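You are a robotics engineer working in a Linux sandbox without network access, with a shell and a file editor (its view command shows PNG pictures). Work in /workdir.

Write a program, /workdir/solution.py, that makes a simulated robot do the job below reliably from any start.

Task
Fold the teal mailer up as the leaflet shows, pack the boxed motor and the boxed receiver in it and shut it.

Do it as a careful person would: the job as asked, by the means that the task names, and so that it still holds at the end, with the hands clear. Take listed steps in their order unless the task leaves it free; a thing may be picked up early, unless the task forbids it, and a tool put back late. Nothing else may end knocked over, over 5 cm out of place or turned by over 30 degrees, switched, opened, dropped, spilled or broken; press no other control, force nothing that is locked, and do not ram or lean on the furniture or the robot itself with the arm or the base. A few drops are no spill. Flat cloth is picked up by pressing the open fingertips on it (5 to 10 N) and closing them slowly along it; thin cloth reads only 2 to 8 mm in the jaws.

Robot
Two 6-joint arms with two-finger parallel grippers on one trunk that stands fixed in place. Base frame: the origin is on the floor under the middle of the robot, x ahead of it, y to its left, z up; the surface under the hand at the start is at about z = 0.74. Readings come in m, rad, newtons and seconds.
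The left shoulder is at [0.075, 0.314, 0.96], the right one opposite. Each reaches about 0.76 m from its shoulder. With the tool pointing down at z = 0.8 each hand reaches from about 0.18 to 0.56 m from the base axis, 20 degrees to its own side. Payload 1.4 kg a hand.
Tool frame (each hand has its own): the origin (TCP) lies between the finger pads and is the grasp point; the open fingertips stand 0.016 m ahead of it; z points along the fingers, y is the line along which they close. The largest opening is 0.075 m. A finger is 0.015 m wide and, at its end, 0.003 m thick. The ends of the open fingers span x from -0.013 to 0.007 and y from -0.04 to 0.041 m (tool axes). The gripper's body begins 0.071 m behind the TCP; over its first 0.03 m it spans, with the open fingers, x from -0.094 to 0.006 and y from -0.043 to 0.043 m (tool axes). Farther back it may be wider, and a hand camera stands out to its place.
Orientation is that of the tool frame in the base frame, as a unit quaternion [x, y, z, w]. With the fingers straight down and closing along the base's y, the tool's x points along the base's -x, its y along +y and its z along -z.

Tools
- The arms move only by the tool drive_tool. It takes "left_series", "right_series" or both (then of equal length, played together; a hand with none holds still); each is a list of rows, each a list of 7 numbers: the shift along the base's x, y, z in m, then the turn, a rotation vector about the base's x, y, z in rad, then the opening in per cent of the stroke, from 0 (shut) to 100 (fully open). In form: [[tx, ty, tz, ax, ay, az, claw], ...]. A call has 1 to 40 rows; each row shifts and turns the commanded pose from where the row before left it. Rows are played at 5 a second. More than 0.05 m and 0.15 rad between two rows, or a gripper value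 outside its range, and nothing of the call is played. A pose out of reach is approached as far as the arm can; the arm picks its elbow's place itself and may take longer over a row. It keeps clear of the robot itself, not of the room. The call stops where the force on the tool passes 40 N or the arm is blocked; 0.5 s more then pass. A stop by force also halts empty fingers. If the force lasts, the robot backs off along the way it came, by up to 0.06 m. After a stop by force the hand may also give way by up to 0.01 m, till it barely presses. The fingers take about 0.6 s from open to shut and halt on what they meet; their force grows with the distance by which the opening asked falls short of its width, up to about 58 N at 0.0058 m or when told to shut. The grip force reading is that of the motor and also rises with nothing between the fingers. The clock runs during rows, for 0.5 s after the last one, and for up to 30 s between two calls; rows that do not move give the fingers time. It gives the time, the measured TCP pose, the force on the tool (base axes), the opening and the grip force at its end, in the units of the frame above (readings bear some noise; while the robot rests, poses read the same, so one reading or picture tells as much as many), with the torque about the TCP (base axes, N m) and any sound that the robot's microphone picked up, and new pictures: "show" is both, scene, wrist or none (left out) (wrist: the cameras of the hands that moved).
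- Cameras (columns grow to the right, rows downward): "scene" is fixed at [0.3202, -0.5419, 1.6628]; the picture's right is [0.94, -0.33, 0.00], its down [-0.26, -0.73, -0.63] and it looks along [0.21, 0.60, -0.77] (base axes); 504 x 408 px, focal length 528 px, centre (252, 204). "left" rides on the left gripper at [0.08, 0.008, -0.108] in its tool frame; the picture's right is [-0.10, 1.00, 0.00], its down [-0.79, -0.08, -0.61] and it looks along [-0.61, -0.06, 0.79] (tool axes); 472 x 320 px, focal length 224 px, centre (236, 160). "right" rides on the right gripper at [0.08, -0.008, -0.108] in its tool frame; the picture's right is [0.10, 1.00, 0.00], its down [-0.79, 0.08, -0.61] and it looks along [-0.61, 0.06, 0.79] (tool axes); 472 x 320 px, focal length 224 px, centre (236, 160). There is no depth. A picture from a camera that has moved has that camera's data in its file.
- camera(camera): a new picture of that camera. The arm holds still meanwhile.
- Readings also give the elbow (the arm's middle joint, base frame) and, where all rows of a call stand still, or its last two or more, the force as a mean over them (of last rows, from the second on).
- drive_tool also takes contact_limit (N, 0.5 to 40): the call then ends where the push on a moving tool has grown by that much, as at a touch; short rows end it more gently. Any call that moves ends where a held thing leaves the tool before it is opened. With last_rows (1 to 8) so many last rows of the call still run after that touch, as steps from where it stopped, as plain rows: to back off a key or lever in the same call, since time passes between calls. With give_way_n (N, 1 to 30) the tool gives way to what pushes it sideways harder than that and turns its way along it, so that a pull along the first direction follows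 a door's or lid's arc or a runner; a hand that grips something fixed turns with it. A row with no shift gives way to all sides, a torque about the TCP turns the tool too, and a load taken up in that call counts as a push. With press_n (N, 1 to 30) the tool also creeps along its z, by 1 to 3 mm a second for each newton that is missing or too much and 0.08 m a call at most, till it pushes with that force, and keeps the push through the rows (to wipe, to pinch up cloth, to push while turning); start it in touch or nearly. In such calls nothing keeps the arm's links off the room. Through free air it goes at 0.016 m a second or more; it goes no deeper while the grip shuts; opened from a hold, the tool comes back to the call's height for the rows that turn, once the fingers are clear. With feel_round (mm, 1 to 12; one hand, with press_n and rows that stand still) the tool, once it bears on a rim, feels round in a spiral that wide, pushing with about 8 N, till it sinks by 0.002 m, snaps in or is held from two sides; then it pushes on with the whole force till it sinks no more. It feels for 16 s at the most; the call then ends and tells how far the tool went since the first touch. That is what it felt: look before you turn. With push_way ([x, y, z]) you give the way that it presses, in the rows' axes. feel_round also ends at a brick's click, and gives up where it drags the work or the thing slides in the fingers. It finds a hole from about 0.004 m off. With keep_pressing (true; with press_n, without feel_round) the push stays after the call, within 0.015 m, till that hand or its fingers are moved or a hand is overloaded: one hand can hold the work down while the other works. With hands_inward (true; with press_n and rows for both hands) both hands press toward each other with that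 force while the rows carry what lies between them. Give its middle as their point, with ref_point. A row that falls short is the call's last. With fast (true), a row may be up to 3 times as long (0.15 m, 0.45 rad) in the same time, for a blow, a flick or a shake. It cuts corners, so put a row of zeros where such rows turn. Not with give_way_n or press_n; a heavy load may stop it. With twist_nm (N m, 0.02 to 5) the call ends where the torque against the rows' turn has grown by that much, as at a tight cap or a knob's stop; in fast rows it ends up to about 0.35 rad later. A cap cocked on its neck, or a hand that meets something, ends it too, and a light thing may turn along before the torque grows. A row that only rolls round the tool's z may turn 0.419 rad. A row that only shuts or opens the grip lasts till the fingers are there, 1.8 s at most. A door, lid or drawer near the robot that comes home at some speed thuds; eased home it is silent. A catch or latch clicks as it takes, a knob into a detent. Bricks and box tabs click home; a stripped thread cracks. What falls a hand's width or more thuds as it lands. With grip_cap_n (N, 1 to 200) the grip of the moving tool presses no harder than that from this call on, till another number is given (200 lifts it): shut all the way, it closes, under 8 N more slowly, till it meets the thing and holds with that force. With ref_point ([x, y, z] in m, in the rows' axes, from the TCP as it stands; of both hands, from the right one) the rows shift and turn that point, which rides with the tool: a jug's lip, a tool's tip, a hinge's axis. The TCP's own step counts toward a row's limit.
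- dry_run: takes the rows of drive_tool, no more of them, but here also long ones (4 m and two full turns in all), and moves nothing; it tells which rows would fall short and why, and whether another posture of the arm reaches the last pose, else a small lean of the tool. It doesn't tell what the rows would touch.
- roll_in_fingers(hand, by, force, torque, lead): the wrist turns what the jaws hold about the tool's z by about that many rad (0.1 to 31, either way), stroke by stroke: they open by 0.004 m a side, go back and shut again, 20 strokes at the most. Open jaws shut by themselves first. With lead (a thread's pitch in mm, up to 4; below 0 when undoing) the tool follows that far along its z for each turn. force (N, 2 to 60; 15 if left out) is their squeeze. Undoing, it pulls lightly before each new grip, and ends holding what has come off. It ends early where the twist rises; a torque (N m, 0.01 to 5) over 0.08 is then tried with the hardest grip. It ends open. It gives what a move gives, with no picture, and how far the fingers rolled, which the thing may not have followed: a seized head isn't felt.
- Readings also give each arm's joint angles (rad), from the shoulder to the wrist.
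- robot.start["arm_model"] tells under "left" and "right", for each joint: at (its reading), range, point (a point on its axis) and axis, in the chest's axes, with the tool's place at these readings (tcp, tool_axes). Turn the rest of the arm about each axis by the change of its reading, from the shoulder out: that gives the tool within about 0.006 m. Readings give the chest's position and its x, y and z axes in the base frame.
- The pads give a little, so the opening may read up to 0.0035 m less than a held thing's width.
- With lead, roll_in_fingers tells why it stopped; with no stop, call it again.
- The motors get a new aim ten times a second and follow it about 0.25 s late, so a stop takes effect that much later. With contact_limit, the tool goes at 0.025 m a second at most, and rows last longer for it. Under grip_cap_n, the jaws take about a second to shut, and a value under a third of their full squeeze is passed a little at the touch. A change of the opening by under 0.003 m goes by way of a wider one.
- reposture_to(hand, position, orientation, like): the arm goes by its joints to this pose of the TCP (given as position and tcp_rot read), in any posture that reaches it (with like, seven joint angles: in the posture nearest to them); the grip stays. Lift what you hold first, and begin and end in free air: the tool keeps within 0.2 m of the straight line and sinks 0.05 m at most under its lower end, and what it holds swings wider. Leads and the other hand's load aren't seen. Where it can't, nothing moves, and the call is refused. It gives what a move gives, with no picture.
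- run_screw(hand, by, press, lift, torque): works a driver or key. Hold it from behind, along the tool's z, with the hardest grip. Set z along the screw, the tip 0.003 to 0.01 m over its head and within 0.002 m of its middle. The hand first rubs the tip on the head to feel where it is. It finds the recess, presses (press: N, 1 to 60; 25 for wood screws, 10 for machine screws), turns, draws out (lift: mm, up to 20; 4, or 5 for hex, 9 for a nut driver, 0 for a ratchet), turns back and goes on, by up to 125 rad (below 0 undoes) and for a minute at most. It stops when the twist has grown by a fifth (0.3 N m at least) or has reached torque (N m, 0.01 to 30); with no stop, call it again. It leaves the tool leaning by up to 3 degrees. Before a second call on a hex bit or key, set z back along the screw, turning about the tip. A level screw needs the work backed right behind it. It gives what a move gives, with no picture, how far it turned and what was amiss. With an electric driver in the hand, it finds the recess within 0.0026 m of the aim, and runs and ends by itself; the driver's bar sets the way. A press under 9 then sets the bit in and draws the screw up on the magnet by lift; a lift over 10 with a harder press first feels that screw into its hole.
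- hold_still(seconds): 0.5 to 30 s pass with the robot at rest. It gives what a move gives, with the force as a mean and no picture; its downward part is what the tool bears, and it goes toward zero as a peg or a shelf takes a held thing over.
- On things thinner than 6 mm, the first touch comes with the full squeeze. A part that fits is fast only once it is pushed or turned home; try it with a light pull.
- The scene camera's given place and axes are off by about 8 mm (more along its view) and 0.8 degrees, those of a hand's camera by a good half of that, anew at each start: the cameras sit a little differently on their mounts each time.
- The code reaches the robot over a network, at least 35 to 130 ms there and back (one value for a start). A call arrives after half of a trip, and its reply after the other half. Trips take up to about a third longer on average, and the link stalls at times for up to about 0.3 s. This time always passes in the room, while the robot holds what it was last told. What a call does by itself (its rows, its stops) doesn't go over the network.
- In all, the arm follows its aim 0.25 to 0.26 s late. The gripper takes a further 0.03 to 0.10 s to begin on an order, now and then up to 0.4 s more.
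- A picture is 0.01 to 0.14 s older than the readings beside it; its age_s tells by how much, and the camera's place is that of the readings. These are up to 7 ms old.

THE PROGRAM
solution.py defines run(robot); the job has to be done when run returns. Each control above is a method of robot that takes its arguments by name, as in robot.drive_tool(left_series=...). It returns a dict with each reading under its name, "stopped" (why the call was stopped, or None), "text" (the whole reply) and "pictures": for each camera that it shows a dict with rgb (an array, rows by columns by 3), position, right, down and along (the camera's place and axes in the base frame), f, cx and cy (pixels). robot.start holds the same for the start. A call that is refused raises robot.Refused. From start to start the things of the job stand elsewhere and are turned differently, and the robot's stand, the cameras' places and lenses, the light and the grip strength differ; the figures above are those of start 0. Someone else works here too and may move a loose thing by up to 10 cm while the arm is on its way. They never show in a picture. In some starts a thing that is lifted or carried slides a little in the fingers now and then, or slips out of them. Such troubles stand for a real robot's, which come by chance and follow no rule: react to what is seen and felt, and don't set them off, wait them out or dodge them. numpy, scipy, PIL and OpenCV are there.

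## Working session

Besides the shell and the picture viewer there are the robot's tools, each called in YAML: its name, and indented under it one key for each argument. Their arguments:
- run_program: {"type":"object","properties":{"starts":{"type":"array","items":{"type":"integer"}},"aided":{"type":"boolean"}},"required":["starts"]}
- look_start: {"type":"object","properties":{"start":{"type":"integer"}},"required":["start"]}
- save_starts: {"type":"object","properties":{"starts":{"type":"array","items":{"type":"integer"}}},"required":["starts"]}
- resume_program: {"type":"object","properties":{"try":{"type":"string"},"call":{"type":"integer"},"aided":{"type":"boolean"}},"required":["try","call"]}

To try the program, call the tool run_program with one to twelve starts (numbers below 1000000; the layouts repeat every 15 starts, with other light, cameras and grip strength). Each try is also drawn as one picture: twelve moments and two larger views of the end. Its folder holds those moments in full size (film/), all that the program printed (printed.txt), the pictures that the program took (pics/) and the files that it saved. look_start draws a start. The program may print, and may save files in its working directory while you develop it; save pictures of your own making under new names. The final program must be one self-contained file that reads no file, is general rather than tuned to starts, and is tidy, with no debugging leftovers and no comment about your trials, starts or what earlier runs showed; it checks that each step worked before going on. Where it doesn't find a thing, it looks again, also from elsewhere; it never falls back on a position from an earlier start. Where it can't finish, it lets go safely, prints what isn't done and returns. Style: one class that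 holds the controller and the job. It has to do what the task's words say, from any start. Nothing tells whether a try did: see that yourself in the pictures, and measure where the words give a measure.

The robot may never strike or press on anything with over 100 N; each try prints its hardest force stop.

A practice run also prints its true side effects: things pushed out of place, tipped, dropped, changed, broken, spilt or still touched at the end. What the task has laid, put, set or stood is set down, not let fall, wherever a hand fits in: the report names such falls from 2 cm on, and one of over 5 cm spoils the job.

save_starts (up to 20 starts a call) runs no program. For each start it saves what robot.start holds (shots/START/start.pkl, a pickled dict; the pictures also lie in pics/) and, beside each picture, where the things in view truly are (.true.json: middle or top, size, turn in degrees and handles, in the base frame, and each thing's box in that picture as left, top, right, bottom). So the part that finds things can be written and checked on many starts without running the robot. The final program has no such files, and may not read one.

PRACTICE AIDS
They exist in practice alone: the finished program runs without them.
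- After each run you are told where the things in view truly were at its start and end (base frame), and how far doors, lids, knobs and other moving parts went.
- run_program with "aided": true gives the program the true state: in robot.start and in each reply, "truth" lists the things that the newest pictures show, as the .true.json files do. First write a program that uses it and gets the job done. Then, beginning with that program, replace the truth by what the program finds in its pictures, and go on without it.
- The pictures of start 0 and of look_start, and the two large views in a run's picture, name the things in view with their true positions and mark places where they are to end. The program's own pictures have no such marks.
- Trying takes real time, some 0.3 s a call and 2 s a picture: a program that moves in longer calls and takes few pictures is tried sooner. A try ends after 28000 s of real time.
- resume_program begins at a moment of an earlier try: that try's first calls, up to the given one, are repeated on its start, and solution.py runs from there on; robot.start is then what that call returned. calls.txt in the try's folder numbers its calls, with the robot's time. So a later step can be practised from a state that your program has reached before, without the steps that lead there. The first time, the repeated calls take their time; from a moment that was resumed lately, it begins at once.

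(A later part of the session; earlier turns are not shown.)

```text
truly, at the start (base frame, m): teal mailer middle [0.452, -0.034, 0.741], turned -96.0 degrees; boxed motor middle [0.39, 0.242, 0.75], turned 45.0 degrees; teal mailer inside top [0.456, -0.034, 0.743], turned -96.0 degrees; boxed receiver middle [0.404, -0.3, 0.748], turned 23.0 degrees; red thumb nut middle [0.366, -0.555, 0.747], turned -90.0 degrees; red thumb nut middle [0.366, -0.503, 0.747], turned -90.0 degrees; guard post middle [0.44, -0.515, 0.784], turned -90.0 degrees; guard post middle [0.44, -0.56, 0.784], turned -90.0 degrees; guard post middle [0.44, -0.605, 0.784], turned -90.0 degrees; brass spacer block middle [0.366, -0.635, 0.746], turned -87.0 degrees; stubby aerial middle [0.368, 0.51, 0.761], turned -90.0 degrees; pink drone battery middle [0.37, 0.42, 0.753], turned -93.0 degrees; purple thumb nut middle [0.368, 0.563, 0.748], turned -90.0 degrees; load cell middle [0.366, -0.796, 0.753], turned -90.0 degrees; guard ring middle [0.584, -0.567, 0.748], turned 0.0 degrees; yellow push-on propeller middle [0.498, 0.408, 0.748], turned -39.0 degrees
truly, at the end (base frame, m): teal mailer middle [0.424, 0.015, 0.765], turned -89.0 degrees; boxed motor middle [0.508, 0.29, 0.75], turned -15.0 degrees; teal mailer inside top [0.428, 0.015, 0.764], turned -89.0 degrees; boxed receiver middle [0.511, -0.29, 0.748], turned 15.0 degrees; teal mailer left front ear middle [0.411, 0.096, 0.808], turned to 87.6 degrees (shut 90.0, open 0.0); teal mailer right front ear middle [0.414, -0.064, 0.808], turned to 93.9 degrees (shut 90.0, open 0.0); teal mailer left inner wall middle [0.446, 0.176, 0.806], turned to 1.0 degrees (shut 90.0, open 0.0); teal mailer right wall top middle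 [0.451, -0.105, 0.805], turned to 38.3 degrees (shut 90.0, open 0.0); teal mailer right inner wall middle [0.457, -0.079, 0.816], turned to 70.6 degrees (shut 90.0, open 0.0); teal mailer left wall top middle [0.438, 0.15, 0.791], turned to 1.0 degrees (shut 90.0, open 0.0); teal mailer left outer wall middle [0.43, 0.123, 0.777], turned to 31.2 degrees (shut 90.0, open 0.0); teal mailer right outer wall middle [0.437, -0.087, 0.783], turned to 49.6 degrees (shut 90.0, open 0.0); teal mailer front wall middle [0.395, 0.015, 0.815], turned to 76.0 degrees (shut 90.0, open 0.0); teal mailer left back ear middle [0.481, 0.098, 0.766], turned to 83.4 degrees (shut 90.0, open 0.0); teal mailer right back ear middle [0.484, -0.065, 0.766], turned to 87.0 degrees (shut 90.0, open 0.0); teal mailer back wall middle [0.489, 0.016, 0.748], turned to 46.4 degrees (shut 90.0, open 0.0)
truly, parts that move: teal mailer right front ear turns from 90 (shut) to 0 (open) degrees: -0 at the start, -4.5 to 157.3 on the way, 93.9 at the end; teal mailer right inner wall turns from 90 (shut) to 0 (open) degrees: -0 at the start, -0 to 119.6 on the way, 70.6 at the end; teal mailer right wall top turns from 90 (shut) to 0 (open) degrees: -0 at the start, -0 to 70.3 on the way, 38.3 at the end; teal mailer right outer wall turns from 90 (shut) to 0 (open) degrees: -0 at the start, -0.1 to 90.5 on the way, 49.6 at the end; teal mailer left front ear turns from 90 (shut) to 0 (open) degrees: -0 at the start, -4.5 to 153.7 on the way, 87.6 at the end; teal mailer left inner wall turns from 90 (shut) to 0 (open) degrees: -0 at the start, -0 to 6.2 on the way, 1 at the end; teal mailer left wall top turns from 90 (shut) to 0 (open) degrees: -0 at the start, -0 to 7 on the way, 1 at the end; teal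 mailer front wall turns from 90 (shut) to 0 (open) degrees: 0 at the start, 0 to 136.9 on the way, 76 at the end
lock the right wall: an arm was stopped on its way
lock the right wall: an arm was stopped on its way
lock the right wall: the left hand cannot reach its place
Not done: lock the right wall

start 49: the program ran to its end; ended at 115 s after 69 calls; force stops 0; side effects: none; picture: runs/108_start49/film.png
truly, at the start (base frame, m): teal mailer middle [0.492, -0.094, 0.741], turned -33.0 degrees; boxed motor middle [0.445, 0.208, 0.75], turned -13.0 degrees; teal mailer inside top [0.494, -0.091, 0.743], turned -33.0 degrees; boxed receiver middle [0.5, -0.455, 0.748], turned -90.0 degrees; stubby aerial middle [0.368, 0.46, 0.761], turned -90.0 degrees; pink drone battery middle [0.37, 0.37, 0.753], turned -93.0 degrees; purple thumb nut middle [0.368, 0.513, 0.748], turned -90.0 degrees; teal mailer left front ear middle [0.37, -0.099, 0.741], turned to -0.0 degrees (shut 90.0, open 0.0); teal mailer front wall middle [0.452, -0.155, 0.741], turned to 0.0 degrees (shut 90.0, open 0.0); yellow push-on propeller middle [0.498, 0.358, 0.748], turned -39.0 degrees; red push-on propeller middle [0.498, 0.483, 0.748], turned -70.0 degrees; teal mailer left wall top middle [0.372, -0.015, 0.741], turned to -0.0 degrees (shut 90.0, open 0.0); teal mailer left outer wall middle [0.398, -0.032, 0.741], turned to -0.0 degrees (shut 90.0, open 0.0); teal mailer left inner wall middle [0.346, 0.002, 0.741], turned to -0.0 degrees (shut 90.0, open 0.0); teal mailer right front ear middle [0.535, -0.208, 0.741], turned to -0.0 degrees (shut 90.0, open 0.0); top plate middle [0.368, 0.675, 0.746], turned -88.0 degrees
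truly, at the end (base frame, m): teal mailer middle [0.492, -0.094, 0.741], turned -33.0 degrees; boxed motor middle [0.445, 0.208, 0.75], turned -13.0 degrees; teal mailer inside top [0.494, -0.091, 0.743], turned -33.0 degrees; boxed receiver middle [0.5, -0.455, 0.748], turned -90.0 degrees; yellow push-on propeller middle [0.498, 0.358, 0.748], turned -39.0 degrees; teal mailer left lid wing middle [0.494, 0.077, 0.741], turned to 0.0 degrees (shut 90.0, open 0.0); pink drone battery middle [0.37, 0.37, 0.753], turned -93.0 degrees; teal mailer left back ear middle [0.449, 0.02, 0.741], turned to 0.0 degrees (shut 90.0, open 0.0); teal mailer tuck flap middle [0.609, 0.083, 0.741], turned to -0.0 degrees (shut 90.0, open 0.0); teal mailer lid middle [0.572, 0.026, 0.741], turned to -0.0 degrees (shut 90.0, open 0.0); stubby aerial middle [0.368, 0.46, 0.761], turned -90.0 degrees; teal mailer front wall middle [0.452, -0.155, 0.741], turned to 0.0 degrees (shut 90.0, open 0.0); teal mailer left inner wall middle [0.346, 0.002, 0.741], turned to -0.0 degrees (shut 90.0, open 0.0); teal mailer left wall top middle [0.372, -0.015, 0.741], turned to -0.0 degrees (shut 90.0, open 0.0); teal mailer right front ear middle [0.535, -0.208, 0.741], turned to -0.0 degrees (shut 90.0, open 0.0); teal mailer left outer wall middle [0.398, -0.032, 0.741], turned to -0.0 degrees (shut 90.0, open 0.0)
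truly, parts that move: teal mailer left front ear turns from 90 (shut) to 0 (open) degrees: -0 at the start, -0 to -0 on the way, -0 at the end; teal mailer front wall turns from 90 (shut) to 0 (open) degrees: 0 at the start, 0 to 0 on the way, 0 at the end; teal mailer left wall top turns from 90 (shut) to 0 (open) degrees: -0 at the start, -0 to -0 on the way, -0 at the end; teal mailer left outer wall turns from 90 (shut) to 0 (open) degrees: -0 at the start, -0 to -0 on the way, -0 at the end; teal mailer left inner wall turns from 90 (shut) to 0 (open) degrees: -0 at the start, -0 to -0 on the way, -0 at the end; teal mailer right front ear turns from 90 (shut) to 0 (open) degrees: -0 at the start, -0 to -0 on the way, -0 at the end; teal mailer left lid wing turns from 90 (shut) to 0 (open) degrees: 0 at the start, 0 to 0 on the way, 0 at the end; teal mailer left back ear turns from 90 (shut) to 0 (open) degrees: 0 at the start, 0 to 0 on the way, 0 at the end
Not done: the motor could not be put aside

start 51: the program ran to its end; ended at 1115 s after 500 calls; force stops 0; side effects: none; picture: runs/108_start51/film.png
truly, at the start (base frame, m): teal mailer middle [0.404, -0.028, 0.741], turned -74.0 degrees; boxed motor middle [0.315, 0.216, 0.75], turned -140.0 degrees; teal mailer inside top [0.408, -0.026, 0.743], turned -74.0 degrees; boxed receiver middle [0.361, -0.377, 0.748], turned -51.0 degrees; teal mailer left inner wall middle [0.355, 0.14, 0.741], turned to -0.0 degrees (shut 90.0, open 0.0); teal mailer left wall top middle [0.364, 0.111, 0.741], turned to -0.0 degrees (shut 90.0, open 0.0); teal mailer left outer wall middle [0.373, 0.08, 0.741], turned to -0.0 degrees (shut 90.0, open 0.0); teal mailer left front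 ear middle [0.308, 0.047, 0.741], turned to -0.0 degrees (shut 90.0, open 0.0); teal mailer left back ear middle [0.445, 0.087, 0.741], turned to 0.0 degrees (shut 90.0, open 0.0); teal mailer right front ear middle [0.363, -0.143, 0.741], turned to -0.0 degrees (shut 90.0, open 0.0); teal mailer front wall middle [0.334, -0.048, 0.741], turned to 0.0 degrees (shut 90.0, open 0.0); teal mailer right inner wall middle [0.453, -0.195, 0.741], turned to -0.0 degrees (shut 90.0, open 0.0); teal mailer right wall top middle [0.444, -0.166, 0.741], turned to -0.0 degrees (shut 90.0, open 0.0); teal mailer right outer wall middle [0.436, -0.135, 0.741], turned to -0.0 degrees (shut 90.0, open 0.0); teal mailer left lid wing middle [0.517, 0.101, 0.741], turned to 0.0 degrees (shut 90.0, open 0.0); teal mailer back wall middle [0.475, -0.007, 0.741], turned to -0.0 degrees (shut 90.0, open 0.0)
truly, at the end (base frame, m): teal mailer right wall top middle [0.397, -0.094, 0.799], turned to 87.0 degrees (shut 90.0, open 0.0); teal mailer left wall top middle [0.39, 0.066, 0.799], turned to 87.0 degrees (shut 90.0, open 0.0); teal mailer right lid wing middle [0.4, -0.084, 0.779], turned to 93.9 degrees (shut 90.0, open 0.0); teal mailer right outer wall middle [0.397, -0.097, 0.77], turned to 89.5 degrees (shut 90.0, open 0.0); teal mailer left lid wing middle [0.393, 0.058, 0.779], turned to 90.6 degrees (shut 90.0, open 0.0); teal mailer right inner wall middle [0.397, -0.09, 0.771], turned to 92.2 degrees (shut 90.0, open 0.0); teal mailer left outer wall middle [0.39, 0.069, 0.77], turned to 89.5 degrees (shut 90.0, open 0.0); teal mailer left inner wall middle [0.391, 0.062, 0.771], turned to 92.2 degrees (shut 90.0, open 0.0); teal mailer lid middle [0.396, -0.014, 0.799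], turned to 90.3 degrees (shut 90.0, open 0.0); teal mailer back wall middle [0.439, -0.012, 0.77], turned to 89.0 degrees (shut 90.0, open 0.0); teal mailer front wall middle [0.35, -0.016, 0.77], turned to 91.3 degrees (shut 90.0, open 0.0); leaflet middle [0.742, 0.063, 0.873], turned -89.0 degrees; guard post middle [0.34, -0.465, 0.784], turned -90.0 degrees; yellow push-on propeller middle [0.524, 0.462, 0.748], turned -8.0 degrees; yellow push-on propeller middle [0.398, 0.458, 0.748], turned -39.0 degrees; red thumb nut middle [0.266, -0.453, 0.747], turned -90.0 degrees
truly, parts that move: teal mailer left inner wall turns from 90 (shut) to 0 (open) degrees: -0 at the start, -0 to 111.3 on the way, 92.2 at the end; teal mailer left wall top turns from 90 (shut) to 0 (open) degrees: -0 at the start, -0 to 90.4 on the way, 87 at the end; teal mailer left outer wall turns from 90 (shut) to 0 (open) degrees: -0 at the start, -0 to 91.3 on the way, 89.5 at the end; teal mailer left front ear turns from 90 (shut) to 0 (open) degrees: -0 at the start, -8 to 158.7 on the way, 89.4 at the end; teal mailer left back ear turns from 90 (shut) to 0 (open) degrees: 0 at the start, 0 to 148.5 on the way, 89.3 at the end; teal mailer right front ear turns from 90 (shut) to 0 (open) degrees: -0 at the start, -8 to 156.5 on the way, 89.3 at the end; teal mailer front wall turns from 90 (shut) to 0 (open) degrees: 0 at the start, 0 to 138.6 on the way, 91.3 at the end; teal mailer right inner wall turns from 90 (shut) to 0 (open) degrees: -0 at the start, -0 to 110.4 on the way, 92.2 at the end

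start 52: the program ran to its end; ended at 1015 s after 474 calls; force stops 0; side effects: none; picture: runs/108_start52/film.png
truly, at the start (base frame, m): teal mailer middle [0.313, 0.066, 0.741], turned -102.0 degrees; boxed motor middle [0.53, 0.301, 0.75], turned -30.0 degrees; teal mailer inside top [0.317, 0.065, 0.743], turned -102.0 degrees; boxed receiver middle [0.543, -0.215, 0.748], turned -90.0 degrees; guard post middle [0.34, -0.415, 0.784], turned -90.0 degrees; guard post middle [0.34, -0.46, 0.784], turned -90.0 degrees; guard post middle [0.34, -0.505, 0.784], turned -90.0 degrees; red thumb nut middle [0.266, -0.455, 0.747], turned -90.0 degrees; red thumb nut middle [0.266, -0.403, 0.747], turned -90.0 degrees; pink drone battery middle [0.27, 0.52, 0.753], turned -93.0 degrees; brass spacer block middle [0.266, -0.535, 0.746], turned -87.0 degrees; stubby aerial middle [0.268, 0.61, 0.761], turned -90.0 degrees; yellow push-on propeller middle [0.398, 0.508, 0.748], turned -39.0 degrees; purple thumb nut middle [0.268, 0.663, 0.748], turned -90.0 degrees; guard ring middle [0.484, -0.467, 0.748], turned 0.0 degrees; red push-on propeller middle [0.398, 0.633, 0.748], turned -70.0 degrees
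truly, at the end (base frame, m): teal mailer right wall top middle [0.399, -0.073, 0.799], turned to 85.6 degrees (shut 90.0, open 0.0); teal mailer left wall top middle [0.373, 0.086, 0.799], turned to 85.4 degrees (shut 90.0, open 0.0); teal mailer right outer wall middle [0.399, -0.076, 0.77], turned to 89.5 degrees (shut 90.0, open 0.0); teal mailer right lid wing middle [0.401, -0.063, 0.776], turned to 92.7 degrees (shut 90.0, open 0.0); teal mailer right inner wall middle [0.398, -0.069, 0.771], turned to 93.7 degrees (shut 90.0, open 0.0); teal mailer left lid wing middle [0.378, 0.078, 0.776], turned to 90.4 degrees (shut 90.0, open 0.0); teal mailer left outer wall middle [0.373, 0.089, 0.77], turned to 89.5 degrees (shut 90.0, open 0.0); teal mailer left inner wall middle [0.374, 0.082, 0.771], turned to 93.9 degrees (shut 90.0, open 0.0); teal mailer lid middle [0.388, 0.007, 0.797], turned to 93.4 degrees (shut 90.0, open 0.0); teal mailer back wall middle [0.43, 0.014, 0.77], turned to 89.2 degrees (shut 90.0, open 0.0); teal mailer front wall middle [0.343, 0.0, 0.77], turned to 91.3 degrees (shut 90.0, open 0.0); leaflet middle [0.738, 0.112, 0.873], turned -87.0 degrees; guard post middle [0.34, -0.415, 0.784], turned -90.0 degrees; red thumb nut middle [0.266, -0.403, 0.747], turned -90.0 degrees; guard post middle [0.34, -0.46, 0.784], turned -90.0 degrees; guard ring middle [0.484, -0.467, 0.748], turned 0.0 degrees
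truly, parts that move: teal mailer left front ear turns from 90 (shut) to 0 (open) degrees: -0 at the start, -6.1 to 157.7 on the way, 89.4 at the end; teal mailer left outer wall turns from 90 (shut) to 0 (open) degrees: -0 at the start, -0 to 91.6 on the way, 89.5 at the end; teal mailer left wall top turns from 90 (shut) to 0 (open) degrees: -0 at the start, -0 to 88.4 on the way, 85.4 at the end; teal mailer left inner wall turns from 90 (shut) to 0 (open) degrees: -0 at the start, -0 to 113.4 on the way, 93.9 at the end; teal mailer right inner wall turns from 90 (shut) to 0 (open) degrees: -0 at the start, -0 to 111.9 on the way, 93.7 at the end; teal mailer left back ear turns from 90 (shut) to 0 (open) degrees: 0 at the start, 0 to 152.6 on the way, 89.3 at the end; teal mailer right wall top turns from 90 (shut) to 0 (open) degrees: -0 at the start, -0 to 89.9 on the way, 85.6 at the end; teal mailer front wall turns from 90 (shut) to 0 (open) degrees: 0 at the start, 0 to 137.7 on the way, 91.3 at the end

start 53: the program ran to its end; ended at 1370 s after 619 calls; force stops 1, the hardest at 40 N; side effects: none; picture: runs/108_start53/film.png
truly, at the start (base frame, m): teal mailer middle [0.392, 0.039, 0.741], turned 8.0 degrees; boxed motor middle [0.281, 0.302, 0.75], turned -62.0 degrees; teal mailer inside top [0.392, 0.043, 0.743], turned 8.0 degrees; boxed receiver middle [0.402, -0.234, 0.748], turned -151.0 degrees; teal mailer left front ear middle [0.304, -0.046, 0.741], turned to -0.0 degrees (shut 90.0, open 0.0); teal mailer front wall middle [0.402, -0.033, 0.741], turned to 0.0 degrees (shut 90.0, open 0.0); teal mailer left outer wall middle [0.281, 0.023, 0.741], turned to -0.0 degrees (shut 90.0, open 0.0); teal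 mailer left wall top middle [0.25, 0.019, 0.741], turned to -0.0 degrees (shut 90.0, open 0.0); teal mailer left lid wing middle [0.281, 0.169, 0.741], turned to 0.0 degrees (shut 90.0, open 0.0); teal mailer left inner wall middle [0.219, 0.015, 0.741], turned to -0.0 degrees (shut 90.0, open 0.0); teal mailer left back ear middle [0.284, 0.096, 0.741], turned to 0.0 degrees (shut 90.0, open 0.0); teal mailer lid middle [0.372, 0.182, 0.741], turned to -0.0 degrees (shut 90.0, open 0.0); teal mailer tuck flap middle [0.363, 0.249, 0.741], turned to -0.0 degrees (shut 90.0, open 0.0); teal mailer back wall middle [0.382, 0.111, 0.741], turned to -0.0 degrees (shut 90.0, open 0.0); teal mailer right front ear middle [0.5, -0.018, 0.741], turned to -0.0 degrees (shut 90.0, open 0.0); teal mailer right lid wing middle [0.464, 0.194, 0.741], turned to 0.0 degrees (shut 90.0, open 0.0)
truly, at the end (base frame, m): teal mailer middle [0.392, 0.02, 0.741], turned -84.0 degrees; teal mailer inside top [0.396, 0.02, 0.743], turned -84.0 degrees; teal mailer right lid wing middle [0.404, -0.051, 0.808], turned to 92.5 degrees (shut 90.0, open 0.0); teal mailer right wall top middle [0.4, -0.06, 0.799], turned to 87.2 degrees (shut 90.0, open 0.0); teal mailer left lid wing middle [0.389, 0.092, 0.808], turned to 90.4 degrees (shut 90.0, open 0.0); teal mailer left wall top middle [0.383, 0.1, 0.799], turned to 87.0 degrees (shut 90.0, open 0.0); teal mailer left back ear middle [0.412, 0.102, 0.77], turned to 89.3 degrees (shut 90.0, open 0.0); teal mailer right outer wall middle [0.4, -0.063, 0.77], turned to 89.4 degrees (shut 90.0, open 0.0); teal mailer left outer wall middle [0.383, 0.103, 0.77], turned to 89.4 degrees (shut 90.0, open 0.0); teal mailer lid middle [0.409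, 0.021, 0.825], turned to 58.0 degrees (shut 90.0, open 0.0); teal mailer tuck flap middle [0.35, 0.015, 0.853], turned to 34.7 degrees (shut 90.0, open 0.0); teal mailer back wall middle [0.439, 0.025, 0.77], turned to 83.8 degrees (shut 90.0, open 0.0); teal mailer front wall middle [0.345, 0.015, 0.77], turned to 84.9 degrees (shut 90.0, open 0.0); leaflet middle [0.746, -0.054, 0.873], turned -85.0 degrees; guard post middle [0.34, -0.415, 0.784], turned -90.0 degrees; guard post middle [0.34, -0.46, 0.784], turned -90.0 degrees
truly, parts that move: teal mailer left front ear turns from 90 (shut) to 0 (open) degrees: -0 at the start, -7.2 to 156.3 on the way, 89.3 at the end; teal mailer front wall turns from 90 (shut) to 0 (open) degrees: 0 at the start, 0 to 138.3 on the way, 84.9 at the end; teal mailer left outer wall turns from 90 (shut) to 0 (open) degrees: -0 at the start, -0 to 91.4 on the way, 89.4 at the end; teal mailer left wall top turns from 90 (shut) to 0 (open) degrees: -0 at the start, -0 to 91.2 on the way, 87 at the end; teal mailer left lid wing turns from 90 (shut) to 0 (open) degrees: 0 at the start, -0.9 to 155.8 on the way, 90.4 at the end; teal mailer left inner wall turns from 90 (shut) to 0 (open) degrees: -0 at the start, -0 to 111.7 on the way, 92.2 at the end; teal mailer left back ear turns from 90 (shut) to 0 (open) degrees: 0 at the start, 0 to 156.7 on the way, 89.3 at the end; teal mailer lid turns from 90 (shut) to 0 (open) degrees: -0 at the start, -39.6 to 95.9 on the way, 58 at the end
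fold the left ears in: an arm was stopped on its way
shut the lid: a hand is held up
shut the lid: the left hand cannot reach its place
Not done: shut the lid

start 54: the program ran to its end; ended at 1198 s after 515 calls; force stops 0; side effects: none; picture: runs/108_start54/film.png
truly, at the start (base frame, m): teal mailer middle [0.472, -0.129, 0.741], turned -139.0 degrees; boxed motor middle [0.514, 0.189, 0.75], turned 75.0 degrees; teal mailer inside top [0.475, -0.132, 0.743], turned -139.0 degrees; boxed receiver middle [0.397, -0.391, 0.748], turned 28.0 degrees; pink drone battery middle [0.42, 0.42, 0.753], turned -93.0 degrees; red thumb nut middle [0.416, -0.555, 0.747], turned -90.0 degrees; brass spacer block middle [0.416, -0.635, 0.746], turned -87.0 degrees; red thumb nut middle [0.416, -0.503, 0.747], turned -90.0 degrees; purple thumb nut middle [0.418, 0.563, 0.748], turned -90.0 degrees; guard post middle [0.49, -0.56, 0.784], turned -90.0 degrees; guard post middle [0.49, -0.605, 0.784], turned -90.0 degrees; guard post middle [0.49, -0.515, 0.784], turned -90.0 degrees; yellow push-on propeller middle [0.548, 0.408, 0.748], turned -39.0 degrees; load cell middle [0.416, -0.796, 0.753], turned -90.0 degrees; red push-on propeller middle [0.548, 0.533, 0.748], turned -70.0 degrees; top plate middle [0.418, 0.725, 0.746], turned -88.0 degrees
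truly, at the end (base frame, m): teal mailer right wall top middle [0.417, -0.077, 0.799], turned to 86.4 degrees (shut 90.0, open 0.0); teal mailer left wall top middle [0.405, 0.083, 0.799], turned to 86.3 degrees (shut 90.0, open 0.0); teal mailer right outer wall middle [0.418, -0.08, 0.77], turned to 89.5 degrees (shut 90.0, open 0.0); teal mailer right lid wing middle [0.42, -0.068, 0.776], turned to 90.3 degrees (shut 90.0, open 0.0); teal mailer right inner wall middle [0.417, -0.073, 0.771], turned to 92.9 degrees (shut 90.0, open 0.0); teal mailer left lid wing middle [0.409, 0.076, 0.776], turned to 89.0 degrees (shut 90.0, open 0.0); teal mailer left outer wall middle [0.404, 0.086, 0.77], turned to 89.5 degrees (shut 90.0, open 0.0); teal mailer left inner wall middle [0.405, 0.079, 0.771], turned to 93.0 degrees (shut 90.0, open 0.0); teal mailer lid middle [0.413, 0.003, 0.796], turned to 93.6 degrees (shut 90.0, open 0.0); teal mailer back wall middle [0.456, 0.007, 0.77], turned to 89.3 degrees (shut 90.0, open 0.0); teal mailer front wall middle [0.367, 0.0, 0.77], turned to 91.3 degrees (shut 90.0, open 0.0); pink drone battery middle [0.42, 0.42, 0.753], turned -93.0 degrees; yellow push-on propeller middle [0.548, 0.408, 0.748], turned -39.0 degrees; yellow push-on propeller middle [0.674, 0.412, 0.748], turned -8.0 degrees; stubby aerial middle [0.418, 0.51, 0.761], turned -90.0 degrees; guard post middle [0.49, -0.515, 0.784], turned -90.0 degrees
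truly, parts that move: teal mailer right inner wall turns from 90 (shut) to 0 (open) degrees: -0 at the start, -0 to 111.7 on the way, 92.9 at the end; teal mailer right wall top turns from 90 (shut) to 0 (open) degrees: -0 at the start, -0 to 90.4 on the way, 86.4 at the end; teal mailer right front ear turns from 90 (shut) to 0 (open) degrees: -0 at the start, -6.6 to 157.2 on the way, 89.2 at the end; teal mailer right outer wall turns from 90 (shut) to 0 (open) degrees: -0 at the start, -0 to 90.5 on the way, 89.5 at the end; teal mailer right back ear turns from 90 (shut) to 0 (open) degrees: 0 at the start, 0 to 141.7 on the way, 89.2 at the end; teal mailer front wall turns from 90 (shut) to 0 (open) degrees: 0 at the start, 0 to 138 on the way, 91.3 at the end; teal mailer right lid wing turns from 90 (shut) to 0 (open) degrees: 0 at the start, 0 to 151.3 on the way, 90.3 at the end; teal mailer back wall turns from 90 (shut) to 0 (open) degrees: -0 at the start, -0 to 98.2 on the way, 89.3 at the end

start 56: the program ran to its end; ended at 1039 s after 404 calls; force stops 0; side effects: none; picture: runs/108_start56/film.png
truly, at the start (base frame, m): teal mailer middle [0.485, -0.05, 0.741], turned -88.0 degrees; boxed motor middle [0.521, 0.229, 0.75], turned -107.0 degrees; teal mailer inside top [0.489, -0.05, 0.743], turned -88.0 degrees; boxed receiver middle [0.601, -0.247, 0.748], turned -136.0 degrees; stubby aerial middle [0.418, 0.51, 0.761], turned -90.0 degrees; pink drone battery middle [0.42, 0.42, 0.753], turned -93.0 degrees; red thumb nut middle [0.416, -0.503, 0.747], turned -90.0 degrees; red thumb nut middle [0.416, -0.555, 0.747], turned -90.0 degrees; purple thumb nut middle [0.418, 0.563, 0.748], turned -90.0 degrees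; guard post middle [0.49, -0.515, 0.784], turned -90.0 degrees; guard post middle [0.49, -0.56, 0.784], turned -90.0 degrees; brass spacer block middle [0.416, -0.635, 0.746], turned -87.0 degrees; yellow push-on propeller middle [0.548, 0.408, 0.748], turned -39.0 degrees; red push-on propeller middle [0.548, 0.533, 0.748], turned -70.0 degrees; top plate middle [0.418, 0.725, 0.746], turned -88.0 degrees; load cell middle [0.416, -0.796, 0.753], turned -90.0 degrees
truly, at the end (base frame, m): teal mailer middle [0.411, 0.109, 0.741], turned -94.0 degrees; boxed motor middle [0.408, 0.143, 0.753], turned -93.0 degrees; teal mailer inside top [0.415, 0.109, 0.743], turned -94.0 degrees; boxed receiver middle [0.691, -0.281, 0.748], turned -143.0 degrees; teal mailer right lid wing middle [0.479, 0.012, 0.835], turned to 0.0 degrees (shut 90.0, open 0.0); teal mailer left wall top middle [0.416, 0.19, 0.799], turned to 88.9 degrees (shut 90.0, open 0.0); teal mailer right wall top middle [0.406, 0.029, 0.799], turned to 88.8 degrees (shut 90.0, open 0.0); teal mailer left lid wing middle [0.491, 0.197, 0.835], turned to 0.0 degrees (shut 90.0, open 0.0); pink drone battery middle [0.42, 0.42, 0.753], turned -93.0 degrees; teal mailer left front ear middle [0.387, 0.191, 0.771], turned to 89.2 degrees (shut 90.0, open 0.0); teal mailer left outer wall middle [0.417, 0.193, 0.77], turned to 89.4 degrees (shut 90.0, open 0.0); teal mailer right outer wall middle [0.405, 0.026, 0.77], turned to 89.4 degrees (shut 90.0, open 0.0); teal mailer right front ear middle [0.376, 0.031, 0.771], turned to 89.2 degrees (shut 90.0, open 0.0); teal mailer left inner wall middle [0.416, 0.186, 0.771], turned to 90.4 degrees (shut 90.0, open 0.0); teal mailer right inner wall middle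 [0.406, 0.033, 0.771], turned to 90.5 degrees (shut 90.0, open 0.0); teal mailer right back ear middle [0.435, 0.027, 0.771], turned to 89.2 degrees (shut 90.0, open 0.0)
truly, parts that move: teal mailer right front ear turns from 90 (shut) to 0 (open) degrees: -0 at the start, -7.3 to 157.5 on the way, 89.2 at the end; teal mailer front wall turns from 90 (shut) to 0 (open) degrees: 0 at the start, 0 to 138.3 on the way, 81.4 at the end; teal mailer left front ear turns from 90 (shut) to 0 (open) degrees: -0 at the start, -7.3 to 158.1 on the way, 89.2 at the end; teal mailer right wall top turns from 90 (shut) to 0 (open) degrees: -0 at the start, -0 to 91.6 on the way, 88.8 at the end; teal mailer right outer wall turns from 90 (shut) to 0 (open) degrees: -0 at the start, -0.1 to 90.4 on the way, 89.4 at the end; teal mailer left inner wall turns from 90 (shut) to 0 (open) degrees: -0 at the start, -0 to 110.9 on the way, 90.4 at the end; teal mailer right inner wall turns from 90 (shut) to 0 (open) degrees: -0 at the start, -0 to 109.2 on the way, 90.5 at the end; teal mailer left wall top turns from 90 (shut) to 0 (open) degrees: -0 at the start, -0 to 90.3 on the way, 88.9 at the end
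Not done: put the receiver in the mailer

start 57: the program ran to its end; ended at 1247 s after 532 calls; force stops 0; side effects: none; picture: runs/108_start57/film.png
truly, at the start (base frame, m): teal mailer middle [0.383, -0.101, 0.741], turned -4.0 degrees; boxed motor middle [0.324, 0.246, 0.75], turned -78.0 degrees; teal mailer inside top [0.383, -0.097, 0.743], turned -4.0 degrees; boxed receiver middle [0.451, -0.274, 0.748], turned 162.0 degrees; teal mailer left lid wing middle [0.302, 0.05, 0.741], turned to 0.0 degrees (shut 90.0, open 0.0); teal mailer left back ear middle [0.29, -0.022, 0.741], turned to 0.0 degrees (shut 90.0, open 0.0); teal mailer lid middle [0.394, 0.043, 0.741], turned to -0.0 degrees (shut 90.0, open 0.0); teal mailer left outer wall middle [0.271, -0.092, 0.741], turned to -0.0 degrees (shut 90.0, open 0.0); teal mailer left wall top middle [0.24, -0.09, 0.741], turned to -0.0 degrees (shut 90.0, open 0.0); teal mailer back wall middle [0.389, -0.028, 0.741], turned to -0.0 degrees (shut 90.0, open 0.0); teal mailer tuck flap middle [0.399, 0.111, 0.741], turned to -0.0 degrees (shut 90.0, open 0.0); teal mailer left inner wall middle [0.209, -0.087, 0.741], turned to -0.0 degrees (shut 90.0, open 0.0); teal mailer left front ear middle [0.279, -0.164, 0.741], turned to -0.0 degrees (shut 90.0, open 0.0); teal mailer front wall middle [0.378, -0.173, 0.741], turned to 0.0 degrees (shut 90.0, open 0.0); teal mailer right lid wing middle [0.486, 0.036, 0.741], turned to 0.0 degrees (shut 90.0, open 0.0); teal mailer right back ear middle [0.487, -0.037, 0.741], turned to 0.0 degrees (shut 90.0, open 0.0)
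truly, at the end (base frame, m): teal mailer right wall top middle [0.419, -0.08, 0.798], turned to 90.9 degrees (shut 90.0, open 0.0); teal mailer left wall top middle [0.397, 0.079, 0.798], turned to 90.9 degrees (shut 90.0, open 0.0); teal mailer right outer wall middle [0.419, -0.084, 0.77], turned to 89.5 degrees (shut 90.0, open 0.0); teal mailer right lid wing middle [0.421, -0.072, 0.776], turned to 88.9 degrees (shut 90.0, open 0.0); teal mailer right inner wall middle [0.418, -0.077, 0.771], turned to 88.4 degrees (shut 90.0, open 0.0); teal mailer left lid wing middle [0.401, 0.071, 0.776], turned to 88.9 degrees (shut 90.0, open 0.0); teal mailer left outer wall middle [0.396, 0.082, 0.77], turned to 89.5 degrees (shut 90.0, open 0.0); teal mailer left inner wall middle [0.397, 0.075, 0.771], turned to 88.4 degrees (shut 90.0, open 0.0); teal mailer lid middle [0.41, -0.001, 0.796], turned to 93.6 degrees (shut 90.0, open 0.0); teal mailer back wall middle [0.452, 0.005, 0.77], turned to 89.3 degrees (shut 90.0, open 0.0); teal mailer front wall middle [0.364, -0.007, 0.77], turned to 91.3 degrees (shut 90.0, open 0.0); leaflet middle [0.759, -0.032, 0.873], turned -92.0 degrees; yellow push-on propeller middle [0.398, 0.458, 0.748], turned -39.0 degrees; guard post middle [0.34, -0.465, 0.784], turned -90.0 degrees; guard ring middle [0.484, -0.517, 0.748], turned 0.0 degrees; red thumb nut middle [0.266, -0.453, 0.747], turned -90.0 degrees
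truly, parts that move: teal mailer left lid wing turns from 90 (shut) to 0 (open) degrees: 0 at the start, 0 to 146 on the way, 88.9 at the end; teal mailer left back ear turns from 90 (shut) to 0 (open) degrees: 0 at the start, 0 to 142.7 on the way, 89.3 at the end; teal mailer lid turns from 90 (shut) to 0 (open) degrees: -0 at the start, -39.5 to 101.6 on the way, 93.6 at the end; teal mailer left outer wall turns from 90 (shut) to 0 (open) degrees: -0 at the start, -0 to 90.6 on the way, 89.5 at the end; teal mailer left wall top turns from 90 (shut) to 0 (open) degrees: -0 at the start, -0 to 93.2 on the way, 90.9 at the end; teal mailer back wall turns from 90 (shut) to 0 (open) degrees: -0 at the start, -0 to 98.8 on the way, 89.3 at the end; teal mailer tuck flap turns from 90 (shut) to 0 (open) degrees: -0 at the start, -3.3 to 97.4 on the way, 85.8 at the end; teal mailer left inner wall turns from 90 (shut) to 0 (open) degrees: -0 at the start, -0 to 106.4 on the way, 88.4 at the end

start 58: the program ran to its end; ended at 1025 s after 463 calls; force stops 1, the hardest at 40 N; side effects: none; picture: runs/108_start58/film.png
truly, at the start (base frame, m): teal mailer middle [0.468, -0.016, 0.741], turned 103.0 degrees; boxed motor middle [0.307, 0.187, 0.75], turned -104.0 degrees; teal mailer inside top [0.464, -0.017, 0.743], turned 103.0 degrees; boxed receiver middle [0.389, -0.21, 0.748], turned -70.0 degrees; teal mailer right lid wing middle [0.307, 0.042, 0.741], turned to 0.0 degrees (shut 90.0, open 0.0); teal mailer right back ear middle [0.376, 0.065, 0.741], turned to 0.0 degrees (shut 90.0, open 0.0); teal mailer right wall top middle [0.436, 0.124, 0.741], turned to -0.0 degrees (shut 90.0, open 0.0); teal mailer right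 outer wall middle [0.443, 0.093, 0.741], turned to -0.0 degrees (shut 90.0, open 0.0); teal mailer right inner wall middle [0.429, 0.154, 0.741], turned to -0.0 degrees (shut 90.0, open 0.0); teal mailer lid middle [0.327, -0.048, 0.741], turned to -0.0 degrees (shut 90.0, open 0.0); teal mailer back wall middle [0.397, -0.032, 0.741], turned to -0.0 degrees (shut 90.0, open 0.0); teal mailer left lid wing middle [0.348, -0.138, 0.741], turned to 0.0 degrees (shut 90.0, open 0.0); teal mailer tuck flap middle [0.261, -0.063, 0.741], turned to -0.0 degrees (shut 90.0, open 0.0); teal mailer left back ear middle [0.421, -0.128, 0.741], turned to 0.0 degrees (shut 90.0, open 0.0); teal mailer right front ear middle [0.515, 0.096, 0.741], turned to -0.0 degrees (shut 90.0, open 0.0); teal mailer front wall middle [0.539, 0.0, 0.741], turned to 0.0 degrees (shut 90.0, open 0.0)
truly, at the end (base frame, m): teal mailer middle [0.332, -0.243, 0.762], turned -17.0 degrees; boxed motor middle [0.462, 0.298, 0.75], turned -14.0 degrees; teal mailer inside top [0.333, -0.239, 0.762], turned -17.0 degrees; boxed receiver middle [0.461, -0.287, 0.748], turned -166.0 degrees; teal mailer right inner wall middle [0.43, -0.243, 0.817], turned to 73.3 degrees (shut 90.0, open 0.0); teal mailer right front ear middle [0.406, -0.279, 0.802], turned to 87.2 degrees (shut 90.0, open 0.0); teal mailer front wall middle [0.323, -0.272, 0.809], turned to 81.8 degrees (shut 90.0, open 0.0); teal mailer right outer wall middle [0.431, -0.262, 0.782], turned to 51.7 degrees (shut 90.0, open 0.0); teal mailer right back ear middle [0.427, -0.208, 0.766], turned to 87.4 degrees (shut 90.0, open 0.0); teal mailer right lid wing middle [0.46, -0.139, 0.751], turned to -0.0 degrees (shut 90.0, open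 0.0); teal mailer left front ear middle [0.247, -0.231, 0.802], turned to 76.1 degrees (shut 90.0, open 0.0); teal mailer back wall middle [0.351, -0.179, 0.748], turned to 41.7 degrees (shut 90.0, open 0.0); teal mailer lid middle [0.371, -0.112, 0.751], turned to -19.4 degrees (shut 90.0, open 0.0); teal mailer left back ear middle [0.268, -0.161, 0.766], turned to 75.9 degrees (shut 90.0, open 0.0); teal mailer left outer wall middle [0.233, -0.205, 0.778], turned to 37.8 degrees (shut 90.0, open 0.0); teal mailer left wall top middle [0.211, -0.189, 0.795], turned to 0.5 degrees (shut 90.0, open 0.0)
truly, parts that move: teal mailer right lid wing turns from 90 (shut) to 0 (open) degrees: 0 at the start, 0 to 0.1 on the way, -0 at the end; teal mailer right back ear turns from 90 (shut) to 0 (open) degrees: 0 at the start, 0 to 146.9 on the way, 87.4 at the end; teal mailer right wall top turns from 90 (shut) to 0 (open) degrees: -0 at the start, -0 to 61.7 on the way, 32.3 at the end; teal mailer right outer wall turns from 90 (shut) to 0 (open) degrees: -0 at the start, -0 to 90.7 on the way, 51.7 at the end; teal mailer right inner wall turns from 90 (shut) to 0 (open) degrees: -0 at the start, -0 to 123.5 on the way, 73.3 at the end; teal mailer lid turns from 90 (shut) to 0 (open) degrees: -0 at the start, -39.5 to 28.4 on the way, -19.4 at the end; teal mailer back wall turns from 90 (shut) to 0 (open) degrees: -0 at the start, -0 to 98.9 on the way, 41.7 at the end; teal mailer left lid wing turns from 90 (shut) to 0 (open) degrees: 0 at the start, 0 to 0 on the way, -0 at the end
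fold the left ears in: an arm was stopped on its way
lock the right wall: an arm was stopped on its way
Not done: the mailer is not as it should be
```

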